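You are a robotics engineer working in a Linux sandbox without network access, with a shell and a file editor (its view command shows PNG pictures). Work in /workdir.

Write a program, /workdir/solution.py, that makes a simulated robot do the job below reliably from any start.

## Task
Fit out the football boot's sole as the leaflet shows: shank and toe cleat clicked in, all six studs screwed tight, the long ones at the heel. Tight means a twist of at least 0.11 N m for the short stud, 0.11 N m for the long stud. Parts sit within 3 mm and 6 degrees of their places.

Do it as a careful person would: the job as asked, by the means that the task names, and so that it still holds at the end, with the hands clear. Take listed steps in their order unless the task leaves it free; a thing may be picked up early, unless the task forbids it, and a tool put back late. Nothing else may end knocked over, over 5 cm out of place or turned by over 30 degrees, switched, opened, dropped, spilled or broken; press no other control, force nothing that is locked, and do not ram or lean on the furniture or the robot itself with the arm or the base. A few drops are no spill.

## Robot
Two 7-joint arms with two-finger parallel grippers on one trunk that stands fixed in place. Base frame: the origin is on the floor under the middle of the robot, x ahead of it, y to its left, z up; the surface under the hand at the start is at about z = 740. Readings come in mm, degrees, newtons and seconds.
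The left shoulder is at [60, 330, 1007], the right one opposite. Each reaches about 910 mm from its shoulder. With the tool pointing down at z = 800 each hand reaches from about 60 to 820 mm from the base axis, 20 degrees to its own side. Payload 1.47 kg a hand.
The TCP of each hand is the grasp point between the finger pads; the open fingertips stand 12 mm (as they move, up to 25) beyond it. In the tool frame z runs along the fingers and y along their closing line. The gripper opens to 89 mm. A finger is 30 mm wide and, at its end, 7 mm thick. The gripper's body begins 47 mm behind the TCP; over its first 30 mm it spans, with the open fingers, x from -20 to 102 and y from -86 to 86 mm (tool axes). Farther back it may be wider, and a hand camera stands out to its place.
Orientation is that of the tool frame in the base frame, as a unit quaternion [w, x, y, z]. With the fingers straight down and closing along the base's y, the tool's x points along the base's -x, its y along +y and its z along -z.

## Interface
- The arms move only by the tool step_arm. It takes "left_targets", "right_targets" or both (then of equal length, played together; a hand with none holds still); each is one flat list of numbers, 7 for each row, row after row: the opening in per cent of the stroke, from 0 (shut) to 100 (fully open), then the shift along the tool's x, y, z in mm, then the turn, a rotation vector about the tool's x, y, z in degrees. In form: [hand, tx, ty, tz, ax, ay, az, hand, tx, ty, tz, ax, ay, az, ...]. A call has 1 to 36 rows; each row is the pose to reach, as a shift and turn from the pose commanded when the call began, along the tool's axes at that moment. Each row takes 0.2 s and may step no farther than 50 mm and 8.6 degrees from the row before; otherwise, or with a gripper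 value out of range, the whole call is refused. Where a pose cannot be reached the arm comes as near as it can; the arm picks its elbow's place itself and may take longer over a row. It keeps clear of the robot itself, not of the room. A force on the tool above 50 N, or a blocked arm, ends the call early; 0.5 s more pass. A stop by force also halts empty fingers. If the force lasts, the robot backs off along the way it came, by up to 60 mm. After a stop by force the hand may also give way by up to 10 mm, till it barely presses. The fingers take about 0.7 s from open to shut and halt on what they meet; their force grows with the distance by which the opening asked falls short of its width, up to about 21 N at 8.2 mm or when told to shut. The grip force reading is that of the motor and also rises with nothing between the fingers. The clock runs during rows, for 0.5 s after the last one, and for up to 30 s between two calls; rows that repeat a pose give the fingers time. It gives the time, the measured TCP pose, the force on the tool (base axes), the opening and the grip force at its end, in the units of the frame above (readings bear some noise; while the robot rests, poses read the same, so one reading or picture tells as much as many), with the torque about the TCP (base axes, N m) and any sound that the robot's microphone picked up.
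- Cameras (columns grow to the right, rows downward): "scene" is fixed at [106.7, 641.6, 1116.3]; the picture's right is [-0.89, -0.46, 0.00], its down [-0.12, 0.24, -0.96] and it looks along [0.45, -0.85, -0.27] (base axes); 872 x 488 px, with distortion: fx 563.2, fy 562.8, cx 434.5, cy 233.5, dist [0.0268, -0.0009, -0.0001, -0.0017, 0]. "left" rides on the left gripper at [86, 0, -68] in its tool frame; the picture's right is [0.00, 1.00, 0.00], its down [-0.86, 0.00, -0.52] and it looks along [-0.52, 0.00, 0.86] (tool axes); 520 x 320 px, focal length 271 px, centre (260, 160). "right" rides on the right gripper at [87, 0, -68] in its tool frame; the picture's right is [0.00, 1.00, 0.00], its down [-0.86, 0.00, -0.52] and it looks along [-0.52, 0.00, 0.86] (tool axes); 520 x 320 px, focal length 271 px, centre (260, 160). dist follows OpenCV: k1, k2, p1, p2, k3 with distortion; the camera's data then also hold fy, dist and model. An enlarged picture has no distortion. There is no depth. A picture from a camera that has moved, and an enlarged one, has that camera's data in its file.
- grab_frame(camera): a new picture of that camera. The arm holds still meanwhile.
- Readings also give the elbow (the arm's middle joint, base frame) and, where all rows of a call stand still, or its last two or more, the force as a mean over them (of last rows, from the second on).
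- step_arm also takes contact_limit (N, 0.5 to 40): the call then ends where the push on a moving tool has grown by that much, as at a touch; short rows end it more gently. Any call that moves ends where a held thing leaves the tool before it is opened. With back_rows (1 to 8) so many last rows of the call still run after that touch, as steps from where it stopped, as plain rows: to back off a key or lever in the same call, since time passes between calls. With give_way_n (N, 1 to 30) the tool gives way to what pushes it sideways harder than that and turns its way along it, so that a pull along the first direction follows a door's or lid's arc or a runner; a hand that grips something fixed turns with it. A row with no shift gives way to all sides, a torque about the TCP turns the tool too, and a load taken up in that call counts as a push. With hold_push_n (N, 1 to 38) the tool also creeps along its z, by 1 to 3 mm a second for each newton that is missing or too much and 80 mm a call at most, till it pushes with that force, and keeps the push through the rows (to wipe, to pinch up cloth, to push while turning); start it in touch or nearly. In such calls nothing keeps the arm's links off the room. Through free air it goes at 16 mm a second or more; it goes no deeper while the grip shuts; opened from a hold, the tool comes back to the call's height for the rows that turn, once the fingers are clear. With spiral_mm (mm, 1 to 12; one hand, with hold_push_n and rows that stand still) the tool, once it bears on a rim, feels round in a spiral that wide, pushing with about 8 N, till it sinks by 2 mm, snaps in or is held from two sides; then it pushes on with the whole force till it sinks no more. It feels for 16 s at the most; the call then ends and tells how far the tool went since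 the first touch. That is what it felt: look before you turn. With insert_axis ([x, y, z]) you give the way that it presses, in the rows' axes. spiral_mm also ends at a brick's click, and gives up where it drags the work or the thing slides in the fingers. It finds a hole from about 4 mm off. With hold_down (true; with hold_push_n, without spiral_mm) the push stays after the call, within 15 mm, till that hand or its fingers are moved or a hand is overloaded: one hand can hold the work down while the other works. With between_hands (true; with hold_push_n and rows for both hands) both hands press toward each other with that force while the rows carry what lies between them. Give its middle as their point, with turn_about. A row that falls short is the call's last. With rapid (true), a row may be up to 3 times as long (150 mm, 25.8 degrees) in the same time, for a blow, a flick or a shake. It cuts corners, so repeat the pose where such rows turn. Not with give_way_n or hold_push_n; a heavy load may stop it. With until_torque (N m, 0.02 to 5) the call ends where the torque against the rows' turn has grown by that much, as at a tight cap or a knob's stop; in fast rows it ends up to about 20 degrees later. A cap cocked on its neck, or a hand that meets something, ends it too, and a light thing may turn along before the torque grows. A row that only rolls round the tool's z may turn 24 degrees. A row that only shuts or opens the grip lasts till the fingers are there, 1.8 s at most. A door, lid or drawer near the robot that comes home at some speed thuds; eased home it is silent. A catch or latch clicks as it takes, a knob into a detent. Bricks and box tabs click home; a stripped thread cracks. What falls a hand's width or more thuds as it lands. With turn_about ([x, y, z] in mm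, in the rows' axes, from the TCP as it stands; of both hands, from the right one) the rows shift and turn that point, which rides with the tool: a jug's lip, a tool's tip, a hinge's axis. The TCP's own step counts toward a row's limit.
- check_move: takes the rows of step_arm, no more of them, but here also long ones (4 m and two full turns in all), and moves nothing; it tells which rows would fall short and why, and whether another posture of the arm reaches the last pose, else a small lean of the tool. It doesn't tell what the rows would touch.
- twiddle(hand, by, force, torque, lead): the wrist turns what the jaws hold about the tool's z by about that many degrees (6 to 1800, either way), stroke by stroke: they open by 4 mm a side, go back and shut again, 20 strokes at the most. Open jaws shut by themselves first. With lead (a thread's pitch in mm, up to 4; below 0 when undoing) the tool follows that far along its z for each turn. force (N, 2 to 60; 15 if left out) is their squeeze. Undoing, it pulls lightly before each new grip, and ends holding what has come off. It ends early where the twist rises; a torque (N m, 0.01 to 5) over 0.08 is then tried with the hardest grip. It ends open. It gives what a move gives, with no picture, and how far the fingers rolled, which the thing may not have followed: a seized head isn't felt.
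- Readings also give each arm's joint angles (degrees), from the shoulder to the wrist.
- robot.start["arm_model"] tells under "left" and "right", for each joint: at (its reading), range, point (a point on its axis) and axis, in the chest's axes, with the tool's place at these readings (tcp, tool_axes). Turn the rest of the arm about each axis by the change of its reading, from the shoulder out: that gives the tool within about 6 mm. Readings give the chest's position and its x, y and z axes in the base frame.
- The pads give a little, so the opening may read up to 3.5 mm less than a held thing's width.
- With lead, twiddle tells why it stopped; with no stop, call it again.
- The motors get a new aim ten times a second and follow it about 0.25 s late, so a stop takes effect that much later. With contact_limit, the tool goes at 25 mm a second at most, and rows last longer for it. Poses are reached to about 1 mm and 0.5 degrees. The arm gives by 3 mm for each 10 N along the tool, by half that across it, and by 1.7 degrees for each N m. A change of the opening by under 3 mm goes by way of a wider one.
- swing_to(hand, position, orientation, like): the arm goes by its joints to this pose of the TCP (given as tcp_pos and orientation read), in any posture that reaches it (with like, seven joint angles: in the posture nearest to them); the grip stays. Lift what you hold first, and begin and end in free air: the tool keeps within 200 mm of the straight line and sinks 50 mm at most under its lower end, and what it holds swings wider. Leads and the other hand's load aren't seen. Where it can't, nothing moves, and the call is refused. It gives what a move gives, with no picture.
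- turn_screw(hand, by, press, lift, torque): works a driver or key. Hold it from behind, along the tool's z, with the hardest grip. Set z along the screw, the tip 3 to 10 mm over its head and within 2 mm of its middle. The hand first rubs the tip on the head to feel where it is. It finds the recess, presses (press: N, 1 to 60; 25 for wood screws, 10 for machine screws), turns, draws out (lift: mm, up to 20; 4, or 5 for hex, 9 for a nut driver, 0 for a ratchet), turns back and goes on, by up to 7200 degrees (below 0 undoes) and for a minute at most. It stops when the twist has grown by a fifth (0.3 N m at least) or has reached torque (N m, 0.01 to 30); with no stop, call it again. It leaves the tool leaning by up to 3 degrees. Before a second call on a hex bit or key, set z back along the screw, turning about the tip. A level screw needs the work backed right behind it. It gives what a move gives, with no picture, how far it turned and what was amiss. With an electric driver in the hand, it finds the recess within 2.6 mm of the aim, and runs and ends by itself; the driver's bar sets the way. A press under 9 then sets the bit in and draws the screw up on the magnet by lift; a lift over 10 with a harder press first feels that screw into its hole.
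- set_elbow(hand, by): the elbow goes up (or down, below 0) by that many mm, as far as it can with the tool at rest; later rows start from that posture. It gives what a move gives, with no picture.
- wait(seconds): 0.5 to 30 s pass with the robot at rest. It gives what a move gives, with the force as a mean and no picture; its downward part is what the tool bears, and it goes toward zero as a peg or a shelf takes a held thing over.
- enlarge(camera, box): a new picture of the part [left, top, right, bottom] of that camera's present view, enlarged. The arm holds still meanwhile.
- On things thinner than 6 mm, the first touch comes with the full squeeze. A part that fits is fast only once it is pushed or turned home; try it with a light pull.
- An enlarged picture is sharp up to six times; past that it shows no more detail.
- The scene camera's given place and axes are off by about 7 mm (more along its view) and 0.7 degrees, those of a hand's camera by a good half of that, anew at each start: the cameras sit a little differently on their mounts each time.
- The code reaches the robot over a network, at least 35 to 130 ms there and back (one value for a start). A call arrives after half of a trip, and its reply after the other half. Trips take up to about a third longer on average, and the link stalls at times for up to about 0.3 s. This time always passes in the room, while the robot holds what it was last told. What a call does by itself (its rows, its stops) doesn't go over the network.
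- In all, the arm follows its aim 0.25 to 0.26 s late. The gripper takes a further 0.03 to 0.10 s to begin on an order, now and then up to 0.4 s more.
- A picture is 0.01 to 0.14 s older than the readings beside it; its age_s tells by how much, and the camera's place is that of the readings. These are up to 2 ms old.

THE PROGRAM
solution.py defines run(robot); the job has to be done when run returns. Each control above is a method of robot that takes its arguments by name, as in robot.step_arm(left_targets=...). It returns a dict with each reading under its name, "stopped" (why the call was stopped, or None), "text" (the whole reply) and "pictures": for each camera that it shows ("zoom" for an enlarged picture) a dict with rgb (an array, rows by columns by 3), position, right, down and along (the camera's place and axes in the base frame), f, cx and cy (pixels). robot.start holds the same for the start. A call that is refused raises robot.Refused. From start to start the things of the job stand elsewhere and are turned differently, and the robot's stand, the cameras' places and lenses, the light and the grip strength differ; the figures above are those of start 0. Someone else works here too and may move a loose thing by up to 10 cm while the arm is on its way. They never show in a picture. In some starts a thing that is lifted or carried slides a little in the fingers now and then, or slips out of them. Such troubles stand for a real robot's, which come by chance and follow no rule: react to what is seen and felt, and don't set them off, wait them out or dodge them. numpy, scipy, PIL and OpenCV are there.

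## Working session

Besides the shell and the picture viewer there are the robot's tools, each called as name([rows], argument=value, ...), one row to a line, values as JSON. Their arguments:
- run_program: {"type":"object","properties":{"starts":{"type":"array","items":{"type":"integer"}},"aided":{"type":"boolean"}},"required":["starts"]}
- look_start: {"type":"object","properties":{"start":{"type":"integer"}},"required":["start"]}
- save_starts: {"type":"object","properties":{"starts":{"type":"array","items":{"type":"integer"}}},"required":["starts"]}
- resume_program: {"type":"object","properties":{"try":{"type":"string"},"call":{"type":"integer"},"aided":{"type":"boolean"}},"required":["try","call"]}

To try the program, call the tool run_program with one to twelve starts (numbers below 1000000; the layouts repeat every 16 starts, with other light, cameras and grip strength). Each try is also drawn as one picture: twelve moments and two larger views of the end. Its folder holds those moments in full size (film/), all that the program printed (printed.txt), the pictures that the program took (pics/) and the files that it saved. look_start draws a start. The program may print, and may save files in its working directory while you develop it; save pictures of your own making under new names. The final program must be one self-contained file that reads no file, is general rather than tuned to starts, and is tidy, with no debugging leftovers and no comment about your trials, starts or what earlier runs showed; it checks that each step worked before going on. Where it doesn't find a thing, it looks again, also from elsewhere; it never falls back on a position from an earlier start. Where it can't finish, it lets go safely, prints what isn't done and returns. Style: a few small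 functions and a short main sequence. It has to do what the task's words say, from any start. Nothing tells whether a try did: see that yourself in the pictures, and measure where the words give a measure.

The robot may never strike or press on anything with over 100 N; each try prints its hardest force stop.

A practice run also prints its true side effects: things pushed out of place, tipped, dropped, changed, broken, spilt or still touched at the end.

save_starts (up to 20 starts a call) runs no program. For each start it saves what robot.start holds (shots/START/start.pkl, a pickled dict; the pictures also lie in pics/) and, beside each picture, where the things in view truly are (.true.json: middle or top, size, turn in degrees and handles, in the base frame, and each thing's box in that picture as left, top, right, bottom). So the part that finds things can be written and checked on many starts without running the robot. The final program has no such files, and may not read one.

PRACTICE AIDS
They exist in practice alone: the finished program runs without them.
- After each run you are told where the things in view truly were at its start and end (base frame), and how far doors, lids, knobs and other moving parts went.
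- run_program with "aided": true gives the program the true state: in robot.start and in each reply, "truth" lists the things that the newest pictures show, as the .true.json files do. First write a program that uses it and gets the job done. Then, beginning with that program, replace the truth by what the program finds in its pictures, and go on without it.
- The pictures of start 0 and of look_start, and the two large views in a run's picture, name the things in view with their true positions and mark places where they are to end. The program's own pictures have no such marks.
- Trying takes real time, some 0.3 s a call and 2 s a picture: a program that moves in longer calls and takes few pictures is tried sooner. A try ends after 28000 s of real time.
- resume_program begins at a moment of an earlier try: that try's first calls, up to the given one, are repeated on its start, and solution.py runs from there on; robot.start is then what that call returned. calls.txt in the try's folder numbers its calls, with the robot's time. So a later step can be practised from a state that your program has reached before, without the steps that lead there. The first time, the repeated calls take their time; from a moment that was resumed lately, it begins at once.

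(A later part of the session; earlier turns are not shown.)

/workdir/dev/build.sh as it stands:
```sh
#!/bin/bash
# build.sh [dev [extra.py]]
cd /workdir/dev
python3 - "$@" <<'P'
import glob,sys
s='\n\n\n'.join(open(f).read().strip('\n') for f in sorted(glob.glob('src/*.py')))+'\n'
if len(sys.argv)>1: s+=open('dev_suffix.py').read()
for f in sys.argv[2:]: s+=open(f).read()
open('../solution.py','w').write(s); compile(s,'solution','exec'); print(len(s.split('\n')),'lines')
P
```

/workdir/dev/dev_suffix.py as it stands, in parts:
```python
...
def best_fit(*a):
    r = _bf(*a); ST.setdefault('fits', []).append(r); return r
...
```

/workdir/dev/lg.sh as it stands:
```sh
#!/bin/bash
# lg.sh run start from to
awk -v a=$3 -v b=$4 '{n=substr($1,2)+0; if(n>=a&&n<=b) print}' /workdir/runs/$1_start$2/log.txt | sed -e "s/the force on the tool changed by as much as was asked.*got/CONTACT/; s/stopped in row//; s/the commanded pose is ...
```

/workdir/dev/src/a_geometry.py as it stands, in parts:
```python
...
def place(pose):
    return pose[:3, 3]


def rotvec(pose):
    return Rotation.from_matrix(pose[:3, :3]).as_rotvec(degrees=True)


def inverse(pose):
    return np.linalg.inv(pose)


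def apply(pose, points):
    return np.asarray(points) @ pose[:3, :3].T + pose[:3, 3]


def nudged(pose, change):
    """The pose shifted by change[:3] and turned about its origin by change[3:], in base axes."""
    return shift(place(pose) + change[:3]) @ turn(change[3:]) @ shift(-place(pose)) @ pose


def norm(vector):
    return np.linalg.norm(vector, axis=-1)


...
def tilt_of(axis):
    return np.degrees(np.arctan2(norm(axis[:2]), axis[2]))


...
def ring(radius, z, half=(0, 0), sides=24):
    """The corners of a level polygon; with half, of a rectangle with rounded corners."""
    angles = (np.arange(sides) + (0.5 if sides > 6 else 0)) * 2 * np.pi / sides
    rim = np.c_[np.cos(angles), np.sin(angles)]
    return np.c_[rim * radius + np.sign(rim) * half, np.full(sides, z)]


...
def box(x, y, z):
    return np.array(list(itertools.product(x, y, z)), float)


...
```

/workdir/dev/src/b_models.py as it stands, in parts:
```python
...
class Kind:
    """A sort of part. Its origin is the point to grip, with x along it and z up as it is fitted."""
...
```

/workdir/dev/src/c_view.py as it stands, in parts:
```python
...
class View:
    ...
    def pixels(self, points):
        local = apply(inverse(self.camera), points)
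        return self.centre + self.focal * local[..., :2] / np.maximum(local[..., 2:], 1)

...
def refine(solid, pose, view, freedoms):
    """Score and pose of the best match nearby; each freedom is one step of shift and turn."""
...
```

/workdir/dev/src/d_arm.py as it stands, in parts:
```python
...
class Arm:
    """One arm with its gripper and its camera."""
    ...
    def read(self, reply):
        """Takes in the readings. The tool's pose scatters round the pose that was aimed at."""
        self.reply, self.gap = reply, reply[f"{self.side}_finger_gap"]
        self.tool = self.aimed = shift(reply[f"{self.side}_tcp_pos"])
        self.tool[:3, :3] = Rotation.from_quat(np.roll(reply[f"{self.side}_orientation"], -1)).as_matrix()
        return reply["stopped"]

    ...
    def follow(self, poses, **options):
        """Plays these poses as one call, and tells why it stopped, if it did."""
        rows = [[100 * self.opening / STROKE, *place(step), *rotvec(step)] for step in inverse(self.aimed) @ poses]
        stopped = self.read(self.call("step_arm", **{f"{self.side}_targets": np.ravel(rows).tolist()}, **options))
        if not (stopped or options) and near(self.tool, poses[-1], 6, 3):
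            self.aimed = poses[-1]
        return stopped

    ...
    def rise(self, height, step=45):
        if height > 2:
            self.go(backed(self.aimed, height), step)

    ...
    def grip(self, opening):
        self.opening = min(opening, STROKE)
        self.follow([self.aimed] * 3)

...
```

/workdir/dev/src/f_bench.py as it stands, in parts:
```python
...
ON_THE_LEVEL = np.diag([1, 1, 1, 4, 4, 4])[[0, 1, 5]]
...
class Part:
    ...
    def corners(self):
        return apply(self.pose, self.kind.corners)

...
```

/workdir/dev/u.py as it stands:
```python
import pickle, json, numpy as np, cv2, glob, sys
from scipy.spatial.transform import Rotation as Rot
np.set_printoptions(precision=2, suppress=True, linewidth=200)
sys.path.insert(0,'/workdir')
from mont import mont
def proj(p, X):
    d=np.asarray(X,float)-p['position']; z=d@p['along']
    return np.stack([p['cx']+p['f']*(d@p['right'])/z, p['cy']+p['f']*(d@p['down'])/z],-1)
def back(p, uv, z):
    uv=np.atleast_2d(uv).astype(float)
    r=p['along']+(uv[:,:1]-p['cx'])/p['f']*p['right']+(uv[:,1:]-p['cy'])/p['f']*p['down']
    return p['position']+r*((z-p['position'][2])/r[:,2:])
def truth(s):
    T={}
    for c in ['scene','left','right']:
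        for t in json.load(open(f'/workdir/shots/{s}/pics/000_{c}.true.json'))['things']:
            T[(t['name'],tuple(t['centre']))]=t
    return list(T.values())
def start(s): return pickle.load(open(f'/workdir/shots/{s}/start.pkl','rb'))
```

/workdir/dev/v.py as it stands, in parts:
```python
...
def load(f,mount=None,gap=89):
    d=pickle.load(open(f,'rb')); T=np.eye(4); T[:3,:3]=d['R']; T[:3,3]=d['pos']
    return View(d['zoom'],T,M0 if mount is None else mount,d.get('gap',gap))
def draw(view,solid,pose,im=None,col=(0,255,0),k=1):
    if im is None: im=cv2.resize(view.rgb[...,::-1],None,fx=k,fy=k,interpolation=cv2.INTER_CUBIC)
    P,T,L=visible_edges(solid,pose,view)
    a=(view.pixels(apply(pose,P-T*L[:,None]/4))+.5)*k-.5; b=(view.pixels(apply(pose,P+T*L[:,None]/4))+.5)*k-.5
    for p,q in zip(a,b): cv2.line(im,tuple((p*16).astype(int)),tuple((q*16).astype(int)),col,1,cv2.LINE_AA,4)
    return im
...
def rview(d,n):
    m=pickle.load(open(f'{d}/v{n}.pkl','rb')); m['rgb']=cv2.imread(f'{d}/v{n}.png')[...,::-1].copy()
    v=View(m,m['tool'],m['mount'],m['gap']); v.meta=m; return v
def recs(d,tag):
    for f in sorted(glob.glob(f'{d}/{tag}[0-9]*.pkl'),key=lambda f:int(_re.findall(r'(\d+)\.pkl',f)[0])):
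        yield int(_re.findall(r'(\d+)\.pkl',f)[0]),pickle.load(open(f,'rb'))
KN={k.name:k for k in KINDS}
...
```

```bash
cd /workdir; for d in runs/013_start*; do python3 - $d <<'E'
import sys,re
prev=None
L=open(sys.argv[1]+'/joints.txt').read().split('\n')[:-1]
for i,l in enumerate(L):
    j=[float(x) for x in re.findall(r'-?\d+\.?\d*',re.findall(r'\[.*?\]',l)[1])]
    if abs(j[2])>85 or abs(j[4])>80: print(sys.argv[1][-7:],re.sub(r'\s+',' ',l.replace('. ',' ').replace('.]',']')))
E
done | cut -c1-120 | head -50
```

```text
_start0 84 left [ 301.4 419.1 1049.2] tilt 0 [-126 69 142 136 -37 104 -53] [ -69 557 1147]
_start1 17 left [451.8 67.3 986.4] tilt 0 [-59 -16 86 114 17 68 -13] [ 66 238 1291]
_start1 127 right [287.6 257.1 827.7] tilt 0 [-68 -64 111 81 60 76 39] [ 9 -61 1120]
_start1 129 right [288.6 256.1 828.1] tilt 0 [-68 -64 111 81 60 76 38] [ 7 -62 1117]
_start1 139 right [468.2 26.9 923 ] tilt 0 [-82 -36 109 102 36 69 -73] [ 83 -136 1235]
start10 200 left [369.4 196 830.1] tilt 20 [-51 -51 71 160 82 62 79] [ -39 133 1203]
start10 202 left [368.2 195.3 830.3] tilt 20 [-50 -51 71 160 82 62 79] [ -42 128 1201]
start10 489 left [ 257.2 -152.9 832.7] tilt 0 [-57 -38 117 112 41 56 -42] [ -12 138 1221]
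start10 491 left [ 256.2 -153.2 832.6] tilt 0 [-56 -38 117 113 42 56 -41] [ -15 137 1225]
start11 138 left [401.4 -1.8 791.4] tilt 49 [ 22 19 35 139 -102 49 143] [ 176 252 1268]
start11 180 left [467.8 69.3 791 ] tilt 49 [ 13 15 14 139 124 28 -154] [ 181 290 1276]
start11 362 left [412.9 78.8 789.9] tilt 0 [-83 -24 119 135 34 38 -19] [ 86 187 1262]
start12 409 right [473.5 136.4 933.2] tilt 0 [-97 -43 127 77 34 76 -30] [ 127 -111 1198]
start12 420 right [473.9 137 971.9] tilt 0 [-97 -43 124 72 34 82 -26] [ 131 -117 1201]
start12 444 right [ 541.6 -231.2 828 ] tilt 10 [-110 -49 108 108 48 74 -23] [ 188 -128 1186]
start12 446 right [ 541.3 -229.6 828.2] tilt 10 [-110 -49 108 108 48 74 -24] [ 185 -129 1185]
start12 468 right [ 301 -418.1 1047.3] tilt 0 [-148 56 149 139 -25 93 -69] [-109 -465 1211]
_start2 114 right [431.1 63.7 825.4] tilt 0 [-83 -39 122 108 40 56 21] [ 79 -119 1216]
_start2 116 right [431.2 64 825.8] tilt 0 [-83 -39 122 108 40 56 21] [ 79 -119 1216]
_start2 126 right [616.5 -71.8 922.1] tilt 0 [-123 -38 135 82 27 71 -80] [ 205 -175 1215]
_start2 136 right [ 298.5 -421.3 1050.8] tilt 0 [-137 63 144 137 -32 99 -61] [ -97 -517 1176]
_start3 133 left [ 296.3 420.2 1051 ] tilt 0 [-123 72 142 136 -38 108 -50] [ -59 569 1138]
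_start4 123 right [337.3 -49.2 829.5] tilt 1 [-45 -26 90 141 38 47 62] [ 7 -205 1272]
_start4 125 right [336.4 -50.2 829.3] tilt 1 [-44 -26 90 141 38 47 62] [ 3 -203 1272]
_start4 392 right [ 284.3 -156.1 792.2] tilt 49 [-13 -31 88 166 -34 31 133] [ -74 -245 1259]
_start9 73 left [445.1 213.3 833 ] tilt 0 [-74 -21 91 140 31 44 64] [ 80 213 1280]
_start9 75 left [448.2 213.3 831.8] tilt 0 [-76 -21 93 140 31 44 64] [ 84 212 1281]
_start9 97 left [ 299.3 420.3 1049.5] tilt 0 [-118 76 141 135 -41 111 -46] [ -38 588 1116]
```

```bash
cd /workdir/dev; cat > x3.py <<'E'

def run(robot):
    arms = left, right = Arm(robot, "left"), Arm(robot, "right")
    arm = min(arms, key=lambda a: a.tool[2, 3]); arm.opening = 0
    def show(tag):
        r = arm.reply
        print(tag, place(arm.tool), rotvec(arm.tool @ inverse(t0)), 'F', r[arm.side + '_force'], 'T', r[arm.side + '_wrist_torque'], arm.gap, r['stopped'], r[arm.side + '_joint angles'])
    t0 = arm.tool
    show('start')
    arm.grip(arm.gap + 5); show('open')
    print(place(arm.aimed))
    try: arm.rise(60, 15)
    except Failed as e: print(e)
    show('risen'); print(arm.reply['text'][-300:])
    arm.follow([arm.aimed] * 3); show('rest')
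E
./build.sh dev x3.py
```

```text
1226 lines
```

resume_program(try="013_start2", call=182, aided=true)

```text
start 2: the program ran to its end; ended at 333 s after 3 calls; force stops 0; side effects: none; picture: runs/014_start2/film.png
truly, at the start (base frame, mm): forefoot rail middle [430.0, 65.0, 744.0], turned -1.0 degrees; forefoot rail middle [462.0, 142.0, 744.0], turned -176.0 degrees; heel bridge middle [527.0, 146.0, 744.0], turned -83.0 degrees; arch shank middle [661.0, 163.0, 746.0], turned 90.0 degrees; toe cleat middle [622.0, 196.0, 747.0], turned 88.0 degrees; short stud middle [541.0, -229.0, 760.0], turned -90.0 degrees; short stud middle [398.0, -298.0, 750.0], turned -163.0 degrees; short stud middle [654.0, -200.0, 750.0], turned 116.0 degrees; short stud middle [589.0, -275.0, 760.0], turned -39.0 degrees; long stud middle [466.0, -255.0, 752.0], turned -87.0 degrees; long stud middle [743.0, -218.0, 752.0], turned 142.0 degrees
truly, at the end (base frame, mm): forefoot rail middle [617.0, -71.0, 877.0], turned 89.0 degrees; forefoot rail middle [578.0, -67.0, 881.0], turned 90.0 degrees; heel bridge middle [527.0, 146.0, 744.0], turned -83.0 degrees; arch shank middle [595.0, -8.0, 879.0], turned 90.0 degrees; toe cleat middle [591.0, -127.0, 881.0], turned 90.0 degrees; short stud middle [541.0, -229.0, 760.0], turned -90.0 degrees; short stud middle [398.0, -298.0, 750.0], turned -163.0 degrees; short stud middle [654.0, -200.0, 750.0], turned 116.0 degrees; short stud middle [589.0, -275.0, 760.0], turned -39.0 degrees; long stud middle [466.0, -255.0, 752.0], turned -87.0 degrees; long stud middle [743.0, -218.0, 752.0], turned 142.0 degrees; leaflet middle [912.0, -137.0, 873.0], turned -88.0 degrees
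start [596.1  37.9 904.2] [ 0.  0. -0.] F [3.1, 0.3, 8.3] T [-0.01, -0.2, 0.01] 0.2 None [-6.0, 38.5, 47.2, 86.2, -30.1, 67.4, 46.7]
open [596.1  38.  904.2] [ 0.  0. -0.] F [0.1, 0.5, -1.0] T [0.01, 0.02, -0.02] 5.8 None [-6.0, 38.4, 47.1, 86.4, -30.1, 67.2, 46.6]
[596.1  37.9 904.2]
risen [594.6  37.9 958.2] [0.3 0.9 0.1] F [1.3, -0.3, -0.1] T [0.0, -0.02, -0.01] 5.8 None [-4.8, 36.0, 47.8, 80.0, -27.0, 75.4, 44.5]
gap: 26.1
right_grip_force: 0.1
right_joint angles: [-18.3, -44.8, -1.4, 140.2, -1.1, 84.3, -99.2]
right_elbow: [-101.4, -274.8, 1253.7]
left joints allow a turn about the tool's z of: [230.0, -140.0]
chest position: [-0.1, 0.0, 1007.1]
chest axes: [[1.0, 0.0, 0.0], [0.0, 1.0, 0.0], [0.0, 0.0, 1.0]]
rest [594.6  38.  957.8] [0.3 0.9 0.1] F [0.0, 0.0, 0.5] T [0.02, 0.0, 0.0] 5.8 None [-4.8, 36.1, 47.8, 80.0, -27.0, 75.4, 44.5]
```

```bash
cd /workdir; dev/lg.sh 013 11 88 260 250 | grep -v "hunt ok" | head -48
```

```text
[95 203s] picked gap 16.0 of 15.5
[99 207s] in hand shank score 0.67 slide [-3. 0. 4.] pitch -1.3 gap 16.0 used False expected [594.4 41.7 903.6] y90 t0 | true [595, 42, 901] y90 t1
[104 216s] left {'contact_limit': 6} [594.8, 46, 903.3] F [-0.1, -0.8, 0.5] gap 16.0 ['heard: snap', " 17 (left hand): CONTACT"]
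[104 216s] lowered, high by -0.2 xy off [-0. 0.5]
[107 219s] on sole shank True score 0.75 off [0. 0. 0.] yaw -0.4 | true [595, 42, 879] y90 t0
[107 219s] DONE shank real 484
[107 219s] plan toe cleat at [695.5 129.8 748.8] y124 t0 left cost 3.2 tilt 10->10 roll -39->38 side -0 depth 3.0 w 11.7/26 to [591.3 -77.1 881.8] y180 t0 1s
[110 223s] identify [695.5 129.8 748.8] -> toe cleat 0.66 [695.4 130.9 748.8] y124 t0 | true [696, 131, 747] y-146 t0 1s
[110 223s] plan toe cleat at [695.4 130.9 748.8] y124 t0 left cost 2.7 tilt 10->10 roll -39->38 side 0 depth 3.0 w 11.7/26 to [591.3 -77.1 881.8] y180 t0 0s
[118 236s] left {} [692.9, 134.3, 829.8] F [0.6, -0.3, 0.7] gap 0.1 [' 6 (left hand): the held thing left the tool; ']
[118 236s] pick_up FAILED: the left arm was stopped: 6 (left hand): the held thing left the tool; 
[124 245s] identify [707.2 127.3 747.8] -> toe cleat 0.61 [704.1 137.7 745.7] y131 t90 | true [703, 136, 746] y40 t90 1s
[124 245s] plan toe cleat at [704.1 137.7 745.7] y131 t90 left cost 7.6 tilt 0->49 roll 57->44 side 8 depth 3.0 w 27.9/42 to [413.1 -0.8 750.4] y90 t41 1s
[127 252s] identify [704.1 137.7 745.7] -> toe cleat 0.60 [705.2 137.9 745.7] y130 t90 | true [703, 136, 746] y40 t90 1s
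[127 252s] plan toe cleat at [705.2 137.9 745.7] y130 t90 left cost 7.2 tilt 0->49 roll 56->44 side 8 depth 3.0 w 27.9/42 to [413.1 -0.8 750.4] y90 t41 1s
[135 265s] picked gap 28.0 of 27.9
[139 271s] in hand toe cleat score 0.69 slide [-5.2 0. 4.2] pitch -3.4 gap 28.0 used False expected [412.7 -1.7 771.6] y90 t41 | true [410, -2, 769] y-180 t41
[144 279s] left {'contact_limit': 6} [401.9, -1.1, 770.2] F [0.1, 0.1, -0.6] gap 28.0 [" 15 (left hand): CONTACT"]
[144 279s] lowered, high by -0.0 xy off [ 0.1 -0.2]
[147 282s] identify [413.1 -0.8 750.4] -> toe cleat 0.45 [415.7 -1.3 748.8] y90 t0 | true [411, -1, 748] y-180 t40 1s
[147 282s] plan toe cleat at [415.7 -1.3 748.8] y90 t0 right cost 1.3 tilt 0->0 roll 47->-25 side -0 depth 3.0 w 11.7/26 to [591.3 -77.1 881.8] y-0 t0 0s
[153 296s] identify ['toe cleat'] [415.7 -1.3 748.8] -> none best 0.46 | true [411, -1, 748] y-180 t40 1s
[159 305s] identify ['toe cleat'] [410.3 12.2 747.8] -> none best 0.52 | true [411, -1, 748] y-180 t40 1s
[160 305s] identify ['toe cleat'] [412.1 -18.3 747.8] -> none best 0.51 | true [411, -1, 748] y-180 t40 1s
[165 315s] identify [412.5 -12.4 747.8] -> toe cleat 0.42 [406.2 -0.4 745.7] y-89 t90 | true [411, -1, 748] y-180 t40 1s
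[165 315s] plan toe cleat at [406.2 -0.4 745.7] y-89 t90 left cost 7.2 tilt 0->49 roll -135->-27 side 8 depth 3.0 w 27.9/42 to [473.1 59.2 750.4] y30 t41 4s
[168 323s] identify [406.2 -0.4 745.7] -> toe cleat 0.47 [405.9 -0.7 745.7] y-91 t90 | true [411, -1, 748] y-180 t40 1s
[168 323s] plan toe cleat at [405.9 -0.7 745.7] y-91 t90 left cost 6.8 tilt 0->49 roll -137->-27 side 8 depth 3.0 w 27.9/42 to [473.1 59.2 750.4] y30 t41 4s
[176 340s] picked gap 27.7 of 27.9
[181 348s] in hand toe cleat score 0.74 slide [-8.1 0. 3.2] pitch -47.9 gap 27.7 used True expected [473.4 59.3 770.8] y30 t41 | true [470, 65, 769] y13 t89
[182 351s] left {} [464.1, 76.6, 785.8] F [-0.9, -1, 1.3] gap 27.7 [' 6 (left hand): the force on the tool passed its limit at 50 N (the readings are from after the stop); ']
[182 351s] lower FAILED: the left arm was stopped: 6 (left hand): the force on the tool passed its limit at 50 N (the readings are from after the stop); 
[188 362s] in hand toe cleat score 0.80 slide [-16.8 0. 9.7] pitch -48.3 gap 27.7 used True expected [406. -0.1 767. ] y-91 t90 | true [411, 0, 770] y-177 t40
[189 364s] left {} [413.2, -0.1, 794.6] F [4.2, -7.6, -4.1] gap 27.7 [' 8 (left hand): the force on the tool passed its limit at 50 N (the readings are from after the stop); ']
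[189 364s] lower FAILED: the left arm was stopped: 8 (left hand): the force on the tool passed its limit at 50 N (the readings are from after the stop); 
[196 376s] identify [372.9 7.6 747.8] -> toe cleat 0.55 [384.1 15.5 744.3] y27 t180 | true [384, 15, 747] y-62 t180 1s
[196 376s] plan toe cleat at [384.1 15.5 744.3] y27 t180 left cost 2.9 tilt 0->0 roll -19->3 side -0 depth 2.0 w 27.9/42 to [413.1 99.2 744.3] y60 t180 6s
[199 387s] identify [384.1 15.5 744.3] -> toe cleat 0.49 [384.2 14.9 744.3] y28 t180 | true [384, 15, 747] y-62 t180 1s
[199 387s] plan toe cleat at [384.2 14.9 744.3] y28 t180 left cost 2.4 tilt 0->0 roll -18->3 side -0 depth 2.0 w 27.9/42 to [413.1 99.2 744.3] y60 t180 6s
[207 405s] picked gap 28.1 of 27.9
[211 409s] in hand toe cleat score 0.59 slide [-5. -0. 7.2] pitch -2.9 gap 27.6 used False expected [413.8 99. 765.9] y60 t180 | true [413, 100, 766] y-33 t180
[216 417s] left {'contact_limit': 6} [413.3, 98.6, 770.5] F [-0.7, 0.6, 0.6] gap 27.6 [" 14 (left hand): CONTACT"]
[216 417s] lowered, high by 3.0 xy off [-0.1 -0.4]
[219 420s] identify [413.1 99.2 744.3] -> toe cleat 0.50 [412.8 98.9 744.3] y58 t180 | true [412, 99, 747] y-33 t180 1s
[219 420s] plan toe cleat at [412.8 98.9 744.3] y58 t180 left cost 2.3 tilt 0->0 roll 1->-3 side 0 depth 2.0 w 27.9/42 to [393.1 159.2 744.3] y60 t180 5s
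[221 428s] identify [412.8 98.9 744.3] -> toe cleat 0.50 [412.6 98.8 744.3] y58 t180 | true [412, 99, 747] y-33 t180 1s
[221 428s] plan toe cleat at [412.6 98.8 744.3] y58 t180 left cost 2.3 tilt 0->0 roll 1->-3 side 0 depth 2.0 w 27.9/42 to [393.1 159.2 744.3] y60 t180 5s
[229 445s] picked gap 28.0 of 27.9
```

```bash
cd /workdir/dev; cat > t27.py <<'E'
from v import *
import sys
for d in sorted(glob.glob(f'/workdir/runs/{sys.argv[1]}_start*')):
    out=[]
    for n,r in recs(d,'hand'):
        m=pickle.load(open(f'{d}/v{n}.pkl','rb')); k=KN[r['kind']]; T=m['tool']
        mid=(k.corners.max(0)+k.corners.min(0))/2
        tr=[t for t in m['truth'] if k.name in t['name']]
        if not tr: continue
        e=apply(T@r['held'],mid); s=apply(T@r['seen'],mid)
        t=min(tr,key=lambda t:norm(np.array(t['centre'])-e))
        dt=T[:3,:3].T@(np.array(t['centre'])-e); ds=T[:3,:3].T@(s-e)
        tl=t['tilt']-tilt_of((T@r['held'])[:3,2])
        if norm(dt)>1.6 or abs(tl)>3.5: print(d[-8:],n,k.name,'true slide',dt.round(1),'tilt',round(tl),'seen',ds.round(1),round(rotvec(r['seen']@inverse(r['held']))[1]))
        out.append(np.r_[dt,ds])
    if out: print(d[-8:],len(out),'sd',np.std(out,0).round(1),'mean',np.mean(out,0).round(1))
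E
python3 t27.py 013
```

```text
3_start0 136 toe cleat true slide [ 0.8 -0.6  1.7] tilt 0 seen [-4.3 -0.   7. ] 1
3_start0 184 forefoot rail true slide [1.  0.6 1.6] tilt 1 seen [1.2 0.  1.5] -1
3_start0 421 long stud true slide [0.7 0.2 1.4] tilt 1 seen [1.8 0.  0. ] -1
3_start0 11 sd [0.4 0.3 0.9 1.8 0.  2.4] mean [0.2 0.  0.3 0.2 0.  0.6]
3_start1 6 sd [0.3 0.3 0.5 1.8 0.  2.2] mean [-0.1  0.  -0.  -1.4  0.   1.8]
_start10 12 sd [0.6 0.2 0.3 1.8 0.  1.9] mean [ 0.1  0.2 -0.3 -0.5  0.   0.9]
_start11 181 toe cleat true slide [-3.5  0.1 -3.9] tilt 48 seen [-7.3  0.   1.6] -48
_start11 188 toe cleat true slide [-2.8  0.2 -3. ] tilt -50 seen [-16.   0.   8.] -48
_start11 211 toe cleat true slide [-1.2 -0.5  2.2] tilt 0 seen [-4.9 -0.   7.2] -3
_start11 11 sd [1.  0.3 1.5 3.3 0.  1.7] mean [-1.2 -0.  -0.6 -6.1 -0.   4.6]
_start12 484 long stud true slide [-0.2 -0.4 -0.5] tilt 4 seen [-1.4  0.   0.9] -2
_start12 12 sd [0.5 0.4 0.5 1.8 0.  1.9] mean [ 0.2  0.  -0.3 -0.4 -0.   0.8]
3_start2 5 sd [0.4 0.2 0.4 1.7 0.  1.7] mean [-0.2 -0.3  0.1 -1.3  0.   1.7]
3_start3 2 sd [0.2 0.1 0.  0.5 0.  0.5] mean [ 0.1 -0.2  0.3 -3.2  0.   4.1]
3_start4 303 short stud true slide [ 0.7 -0.1  1.6] tilt 0 seen [ 0.6 -0.   2.1] 0
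3_start4 393 short stud true slide [ 0.3  0.4 -8.8] tilt 0 seen [ 2.3  0.  -8.9] 8
3_start4 12 sd [0.5 0.3 2.6 1.5 0.  3.1] mean [-0.   0.  -0.5  0.1  0.   0.1]
3_start5 442 long stud true slide [-0.8  0.  -0.3] tilt 4 seen [ 0.4 -0.  -1.2] -3
3_start5 11 sd [0.5 0.3 0.5 1.7 0.  2.3] mean [ 0.4  0.1 -0.2 -0.   0.   0.5]
3_start6 11 sd [0.5 0.2 0.5 1.9 0.  2.1] mean [ 0.1  0.1 -0.2 -0.  -0.   0.4]
3_start9 447 long stud true slide [-0.   0.4 -1.6] tilt 3 seen [ 0.7  0.  -1.5] -4
3_start9 11 sd [0.3 0.4 0.7 1.7 0.  2.2] mean [-0.1  0.  -0.2  0.   0.   0.6]
```

```bash
cd /workdir/dev; cat > t28.py <<'E'
from v import *
ims=[]
for d in sorted(glob.glob('/workdir/runs/013_start*')):
    for n,r in recs(d,'hand'):
        k=KN[r['kind']]
        if k.clicks or (d.endswith('t4') and n==393):
            v=rview(d,n); dd=place(r['seen'])-place(r['held'])
            print(d[-7:],n,k.name,dd.round(1),v.rgb.shape)
            if len(ims)<5 or n==393:
                im=draw(v,k.solid,v.tool@r['held']); im=draw(v,k.solid,v.tool@r['seen'],im,(255,0,255))
                c=v.pixels(place(v.tool@r['held'])).astype(int); im=cv2.copyMakeBorder(im,200,200,200,200,0)[c[1]+50:c[1]+350,c[0]+30:c[0]+370]
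                ims.append(im)
cv2.imwrite('/tmp/m.png',np.vstack([np.hstack(ims[:3]),np.hstack(ims[3:6])]))
E
python3 t28.py; cd ..; dev/lg.sh 013 4 375 402 250
```

```text
_start0 111 shank [-2.5  0.   3. ] (320, 520, 3)
_start0 136 toe cleat [-4.3  0.   7. ] (320, 520, 3)
_start1 90 shank [-3.1  0.   4. ] (320, 520, 3)
_start1 114 toe cleat [-4.3  0.   5.3] (320, 520, 3)
start10 100 shank [-3.9  0.   5.2] (320, 520, 3)
start10 123 toe cleat [-4.2  0.   4.7] (320, 520, 3)
start11 99 shank [-3.  0.  4.] (320, 520, 3)
start11 139 toe cleat [-5.2  0.   4.2] (320, 520, 3)
start11 181 toe cleat [-8.1  0.   3.2] (320, 520, 3)
start11 188 toe cleat [-16.8   0.    9.7] (320, 520, 3)
start11 211 toe cleat [-5.  -0.   7.2] (320, 520, 3)
start11 233 toe cleat [-5.2  0.   3.8] (320, 520, 3)
start11 275 toe cleat [-4.8  0.   4.1] (320, 520, 3)
start11 297 toe cleat [-5.1  0.   4.5] (320, 520, 3)
start11 319 toe cleat [-4.8  0.   3.7] (320, 520, 3)
start11 341 toe cleat [-5.1 -0.   3.9] (320, 520, 3)
start11 363 toe cleat [-4.9 -0.   5.8] (320, 520, 3)
start12 101 shank [-3.6  0.   4.4] (320, 520, 3)
start12 124 toe cleat [-3.7  0.   4.8] (320, 520, 3)
_start2 79 shank [-2.5  0.   3.2] (320, 520, 3)
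_start2 102 toe cleat [-3.9 -0.   4.3] (320, 520, 3)
_start3 86 shank [-2.7  0.   3.6] (320, 520, 3)
_start3 109 toe cleat [-3.8  0.   4.5] (320, 520, 3)
_start4 88 shank [-2.6  0.   4.2] (320, 520, 3)
_start4 113 toe cleat [-3.2  0.   3.6] (320, 520, 3)
_start4 393 short stud [ 2.3 -0.  -8.9] (320, 520, 3)
_start5 82 shank [-3.4  0.   4.5] (320, 520, 3)
_start5 105 toe cleat [-3.  -0.   4.1] (320, 520, 3)
_start6 96 shank [-3.3  0.   4.2] (320, 520, 3)
_start6 123 toe cleat [-3.3  0.   4.7] (320, 520, 3)
_start9 87 shank [-3.4  0.   5.6] (320, 520, 3)
_start9 113 toe cleat [-3.1  0.   4.1] (320, 520, 3)
[377 1141s] identify [ 332.8 -220.8 748.9] -> short stud 0.55 [ 333.7 -219.5 748.9] y60 t90 | true [333, -220, 748] y-119 t90 1s
[377 1141s] plan short stud at [ 333.7 -219.5 748.9] y60 t90 right cost 13.0 tilt 0->49 roll -50->-68 side 11 depth 3.0 w 19.4/33 to [ 292.8 -160.8 749.2] y60 t41 55s
[381 1178s] identify [ 333.7 -219.5 748.9] -> short stud 0.59 [ 333.3 -219.9 748.9] y60 t90 | true [333, -220, 748] y-119 t90 1s
[381 1178s] plan short stud at [ 333.3 -219.9 748.9] y60 t90 right cost 12.5 tilt 0->49 roll -50->-68 side 11 depth 3.0 w 19.4/33 to [ 292.8 -160.8 749.2] y60 t41 33s
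[389 1220s] picked gap 19.7 of 19.4
[393 1226s] in hand short stud score 0.35 slide [ 2.3 -0. -8.9] pitch 7.5 gap 16.6 used False expected [ 292.8 -160.9 770. ] y60 t41 | true [287, -158, 776] y-97 t41
[398 1235s] right {'contact_limit': 6} [283.4, -155.1, 767.7] F [0.5, 0.3, 1] gap 16.6 [" 20 (right hand): CONTACT"]
[398 1235s] lowered, high by -3.6 xy off [-0.8 0.7]
[401 1239s] identify [ 292.8 -160.8 749.2] -> short stud 0.60 [ 287. -153.7 749.3] y85 t39 | true [287, -154, 749] y-95 t38 1s
[401 1239s] plan short stud at [ 287. -153.7 749.3] y85 t39 right cost 4.5 tilt 20->19 roll -43->-88 side -4 depth 3.0 w 19.4/33 to [517.4 -96.9 889.6] y30 t0 1s
```

View /tmp/m.png

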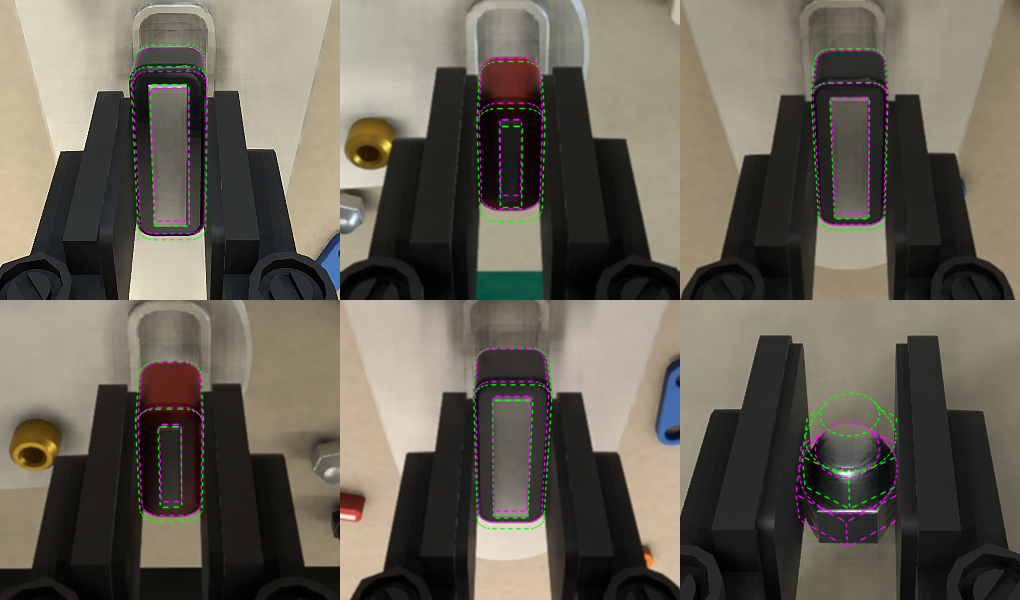

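```bash
cd /workdir/dev; cat > t29.py <<'E'
from v import *
def ins(length,width,height,stripe,c,mode):
    half=(length/2-3.5,width/2-3.5)
    if mode==0: top=[ring(3.5,height-c,half),ring(3.5-c,height,half)]
    else: top=[ring(3.5-c*(1-np.cos(a)),height-c+c*np.sin(a),half) for a in np.radians([0,30,60,90])]
    return [np.vstack([ring(3.5,0,half),*top]), box((4 - length / 2, length / 2 - 4), (-stripe / 2, stripe / 2), (height, height + 0.05))]
data=[(d,n,r) for d in sorted(glob.glob('/workdir/runs/013_start*')) for n,r in recs(d,'hand') if KN[r['kind']].clicks and n<137]
V={(d,n):rview(d,n) for d,n,r in data}
ids=[(d,n,r) for d in sorted(glob.glob('/workdir/runs/013_start*')) for n,r in recs(d,'id') if r['found'] and KN[r['found'][0]].clicks and n<125]
for name,dims,gh in (('shank',(44,15.6,12,8),8.5),('toe cleat',(28,11.8,13.5,4),9)):
  for c,mode,dh in ((0.01,0,0),(1,0,0),(1,1,0),(2,1,0),(3,1,0),(2,1,0.5)):
    dm=list(dims); dm[2]+=dh
    k=Kind(name,'red',ins(*dm,c,mode),gh,(0,)); out=[]
    for d,n,r in data:
        if r['kind']!=name: continue
        v=V[d,n]; pose=v.tool@r['held']; x,y,z=v.tool[:3,:3].T
        fr=np.array([np.r_[x,0,0,0],np.r_[z,0,0,0],np.r_[0,0,0,4*y]])
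        s,p=best_fit(k.solid,[nudged(pose,np.r_[z*dp,0,0,0]) for dp in (-3,0,3,6)],v,np.arange(-8,9)[:,None]*x,fr)
        dd=v.tool[:3,:3].T@(place(p)-place(pose)); out.append([s*10,dd[0],dd[2],rotvec(inverse(v.tool)@p@inverse(r['held']))[1]])
    sc=[]
    for d,n,r in ids[::2]:
        if r['found'][0]==name: sc.append(refine(k.solid,r['found'][1],rview(d,n),ON_THE_LEVEL)[0])
    print(name,c,mode,dh,np.mean(out,0).round(1),np.std(out,0).round(1),'table',np.percentile(sc,[0,50]).round(2).tolist())
E
python3 t29.py
```

```text
shank 0.01 0 0 [ 6.9 -3.3  4.5 -0.1] [0.4 0.6 0.9 1. ] table [0.56, 0.74]
shank 1 0 0 [ 6.8 -1.2  1.6 -0.3] [0.3 0.5 0.9 1.1] table [0.74, 0.8]
shank 1 1 0 [ 6.7 -2.6  3.3 -0.8] [0.5 0.6 0.9 0.9] table [0.7, 0.74]
shank 2 1 0 [ 7.  -2.3  2.7 -1.8] [0.5 0.3 0.5 0.4] table [0.75, 0.77]
shank 3 1 0 [ 7.  -2.1  2.3 -2.2] [0.5 0.3 0.4 0.4] table [0.7, 0.78]
shank 2 1 0.5 [ 6.9 -3.   3.8 -2. ] [0.5 0.6 0.9 1. ] table [0.68, 0.75]
toe cleat 0.01 0 0 [ 6.6 -4.   5.2 -1.6] [0.3 0.7 1.2 1.9] table [0.48, 0.7]
toe cleat 1 0 0 [ 6.7 -2.5  3.  -1.7] [0.3 0.6 0.9 0.5] table [0.65, 0.75]
toe cleat 1 1 0 [ 6.4 -3.   3.7 -1.1] [0.2 0.5 1.  0.4] table [0.62, 0.7]
toe cleat 2 1 0 [ 6.5 -2.1  2.4 -2.2] [0.2 0.5 0.8 0.6] table [0.63, 0.74]
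toe cleat 3 1 0 [ 6.5 -1.4  1.6 -2.8] [0.2 0.5 0.7 0.7] table [0.59, 0.74]
toe cleat 2 1 0.5 [ 6.6 -2.8  3.6 -2.5] [0.2 0.6 0.9 0.6] table [0.6, 0.72]
```

```bash
cd /workdir/dev; sed -i 's/for c,mode,dh in .*:$/for c,mode,dh in ((1,0,-0.5),(1.4,0,0),(1.4,0,-0.5),(1.8,0,0),(1.4,0,-1)):/' t29.py; python3 t29.py; python3 -c "
import json
for t in json.load(open('/workdir/shots/0/pics/000_left.true.json')) if 0 else []: pass
import glob
for f in glob.glob('/workdir/shots/0/pics/*.true.json'):
    d=json.load(open(f)); d=d if isinstance(d,list) else d.get('things',d)
    for t in d:
        if 'shank' in t['name'] or 'cleat' in t['name']: print(t)
" | head -3
```

```text
shank 1 0 -0.5 [ 6.9 -0.8  0.8 -0.4] [0.4 0.3 0.5 0.5] table [0.76, 0.82]
shank 1.4 0 0 [ 6.  -1.6  1.8 -1.1] [0.2 0.6 1.  1.4] table [0.69, 0.72]
shank 1.4 0 -0.5 [ 6.3 -0.7  0.6 -0.7] [0.3 0.5 0.7 1.1] table [0.7, 0.73]
shank 1.8 0 0 [ 5.8 -2.   2.2 -1.9] [0.3 0.4 0.5 0.5] table [0.63, 0.65]
shank 1.4 0 -1 [ 6.6  0.2 -0.7 -0.3] [0.2 0.4 0.4 0.5] table [0.68, 0.73]
toe cleat 1 0 -0.5 [ 6.6 -1.8  1.9 -1.2] [0.3 0.5 0.8 0.5] table [0.59, 0.76]
toe cleat 1.4 0 0 [ 6.5 -1.8  2.2 -2.2] [0.3 0.5 0.8 0.5] table [0.67, 0.77]
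toe cleat 1.4 0 -0.5 [ 6.4 -1.2  1.1 -1.8] [0.3 0.5 0.7 0.5] table [0.61, 0.78]
toe cleat 1.8 0 0 [ 5.8 -1.3  1.5 -2.3] [0.2 0.6 0.8 0.9] table [0.63, 0.72]
toe cleat 1.4 0 -1 [ 6.3 -0.6  0.2 -1.4] [0.3 0.6 0.6 0.6] table [0.65, 0.78]
{'name': 'arch shank', 'centre': [697.0, 108.0, 746.0], 'size': [44.0, 16.0, 12.0], 'yaw': 98.0, 'tilt': 0, 'foot_top_z': [740.0, 752.0], 'box': [223, 335, 251, 356]}
{'name': 'toe cleat', 'centre': [585.0, 101.0, 747.0], 'size': [12.0, 28.0, 14.0], 'yaw': 21.0, 'tilt': 0, 'foot_top_z': [740.0, 754.0], 'box': [296, 351, 310, 370]}
{'name': 'arch shank', 'centre': [697.0, 108.0, 746.0], 'size': [44.0, 16.0, 12.0], 'yaw': 98.0, 'tilt': 0, 'foot_top_z': [740.0, 752.0]}
```

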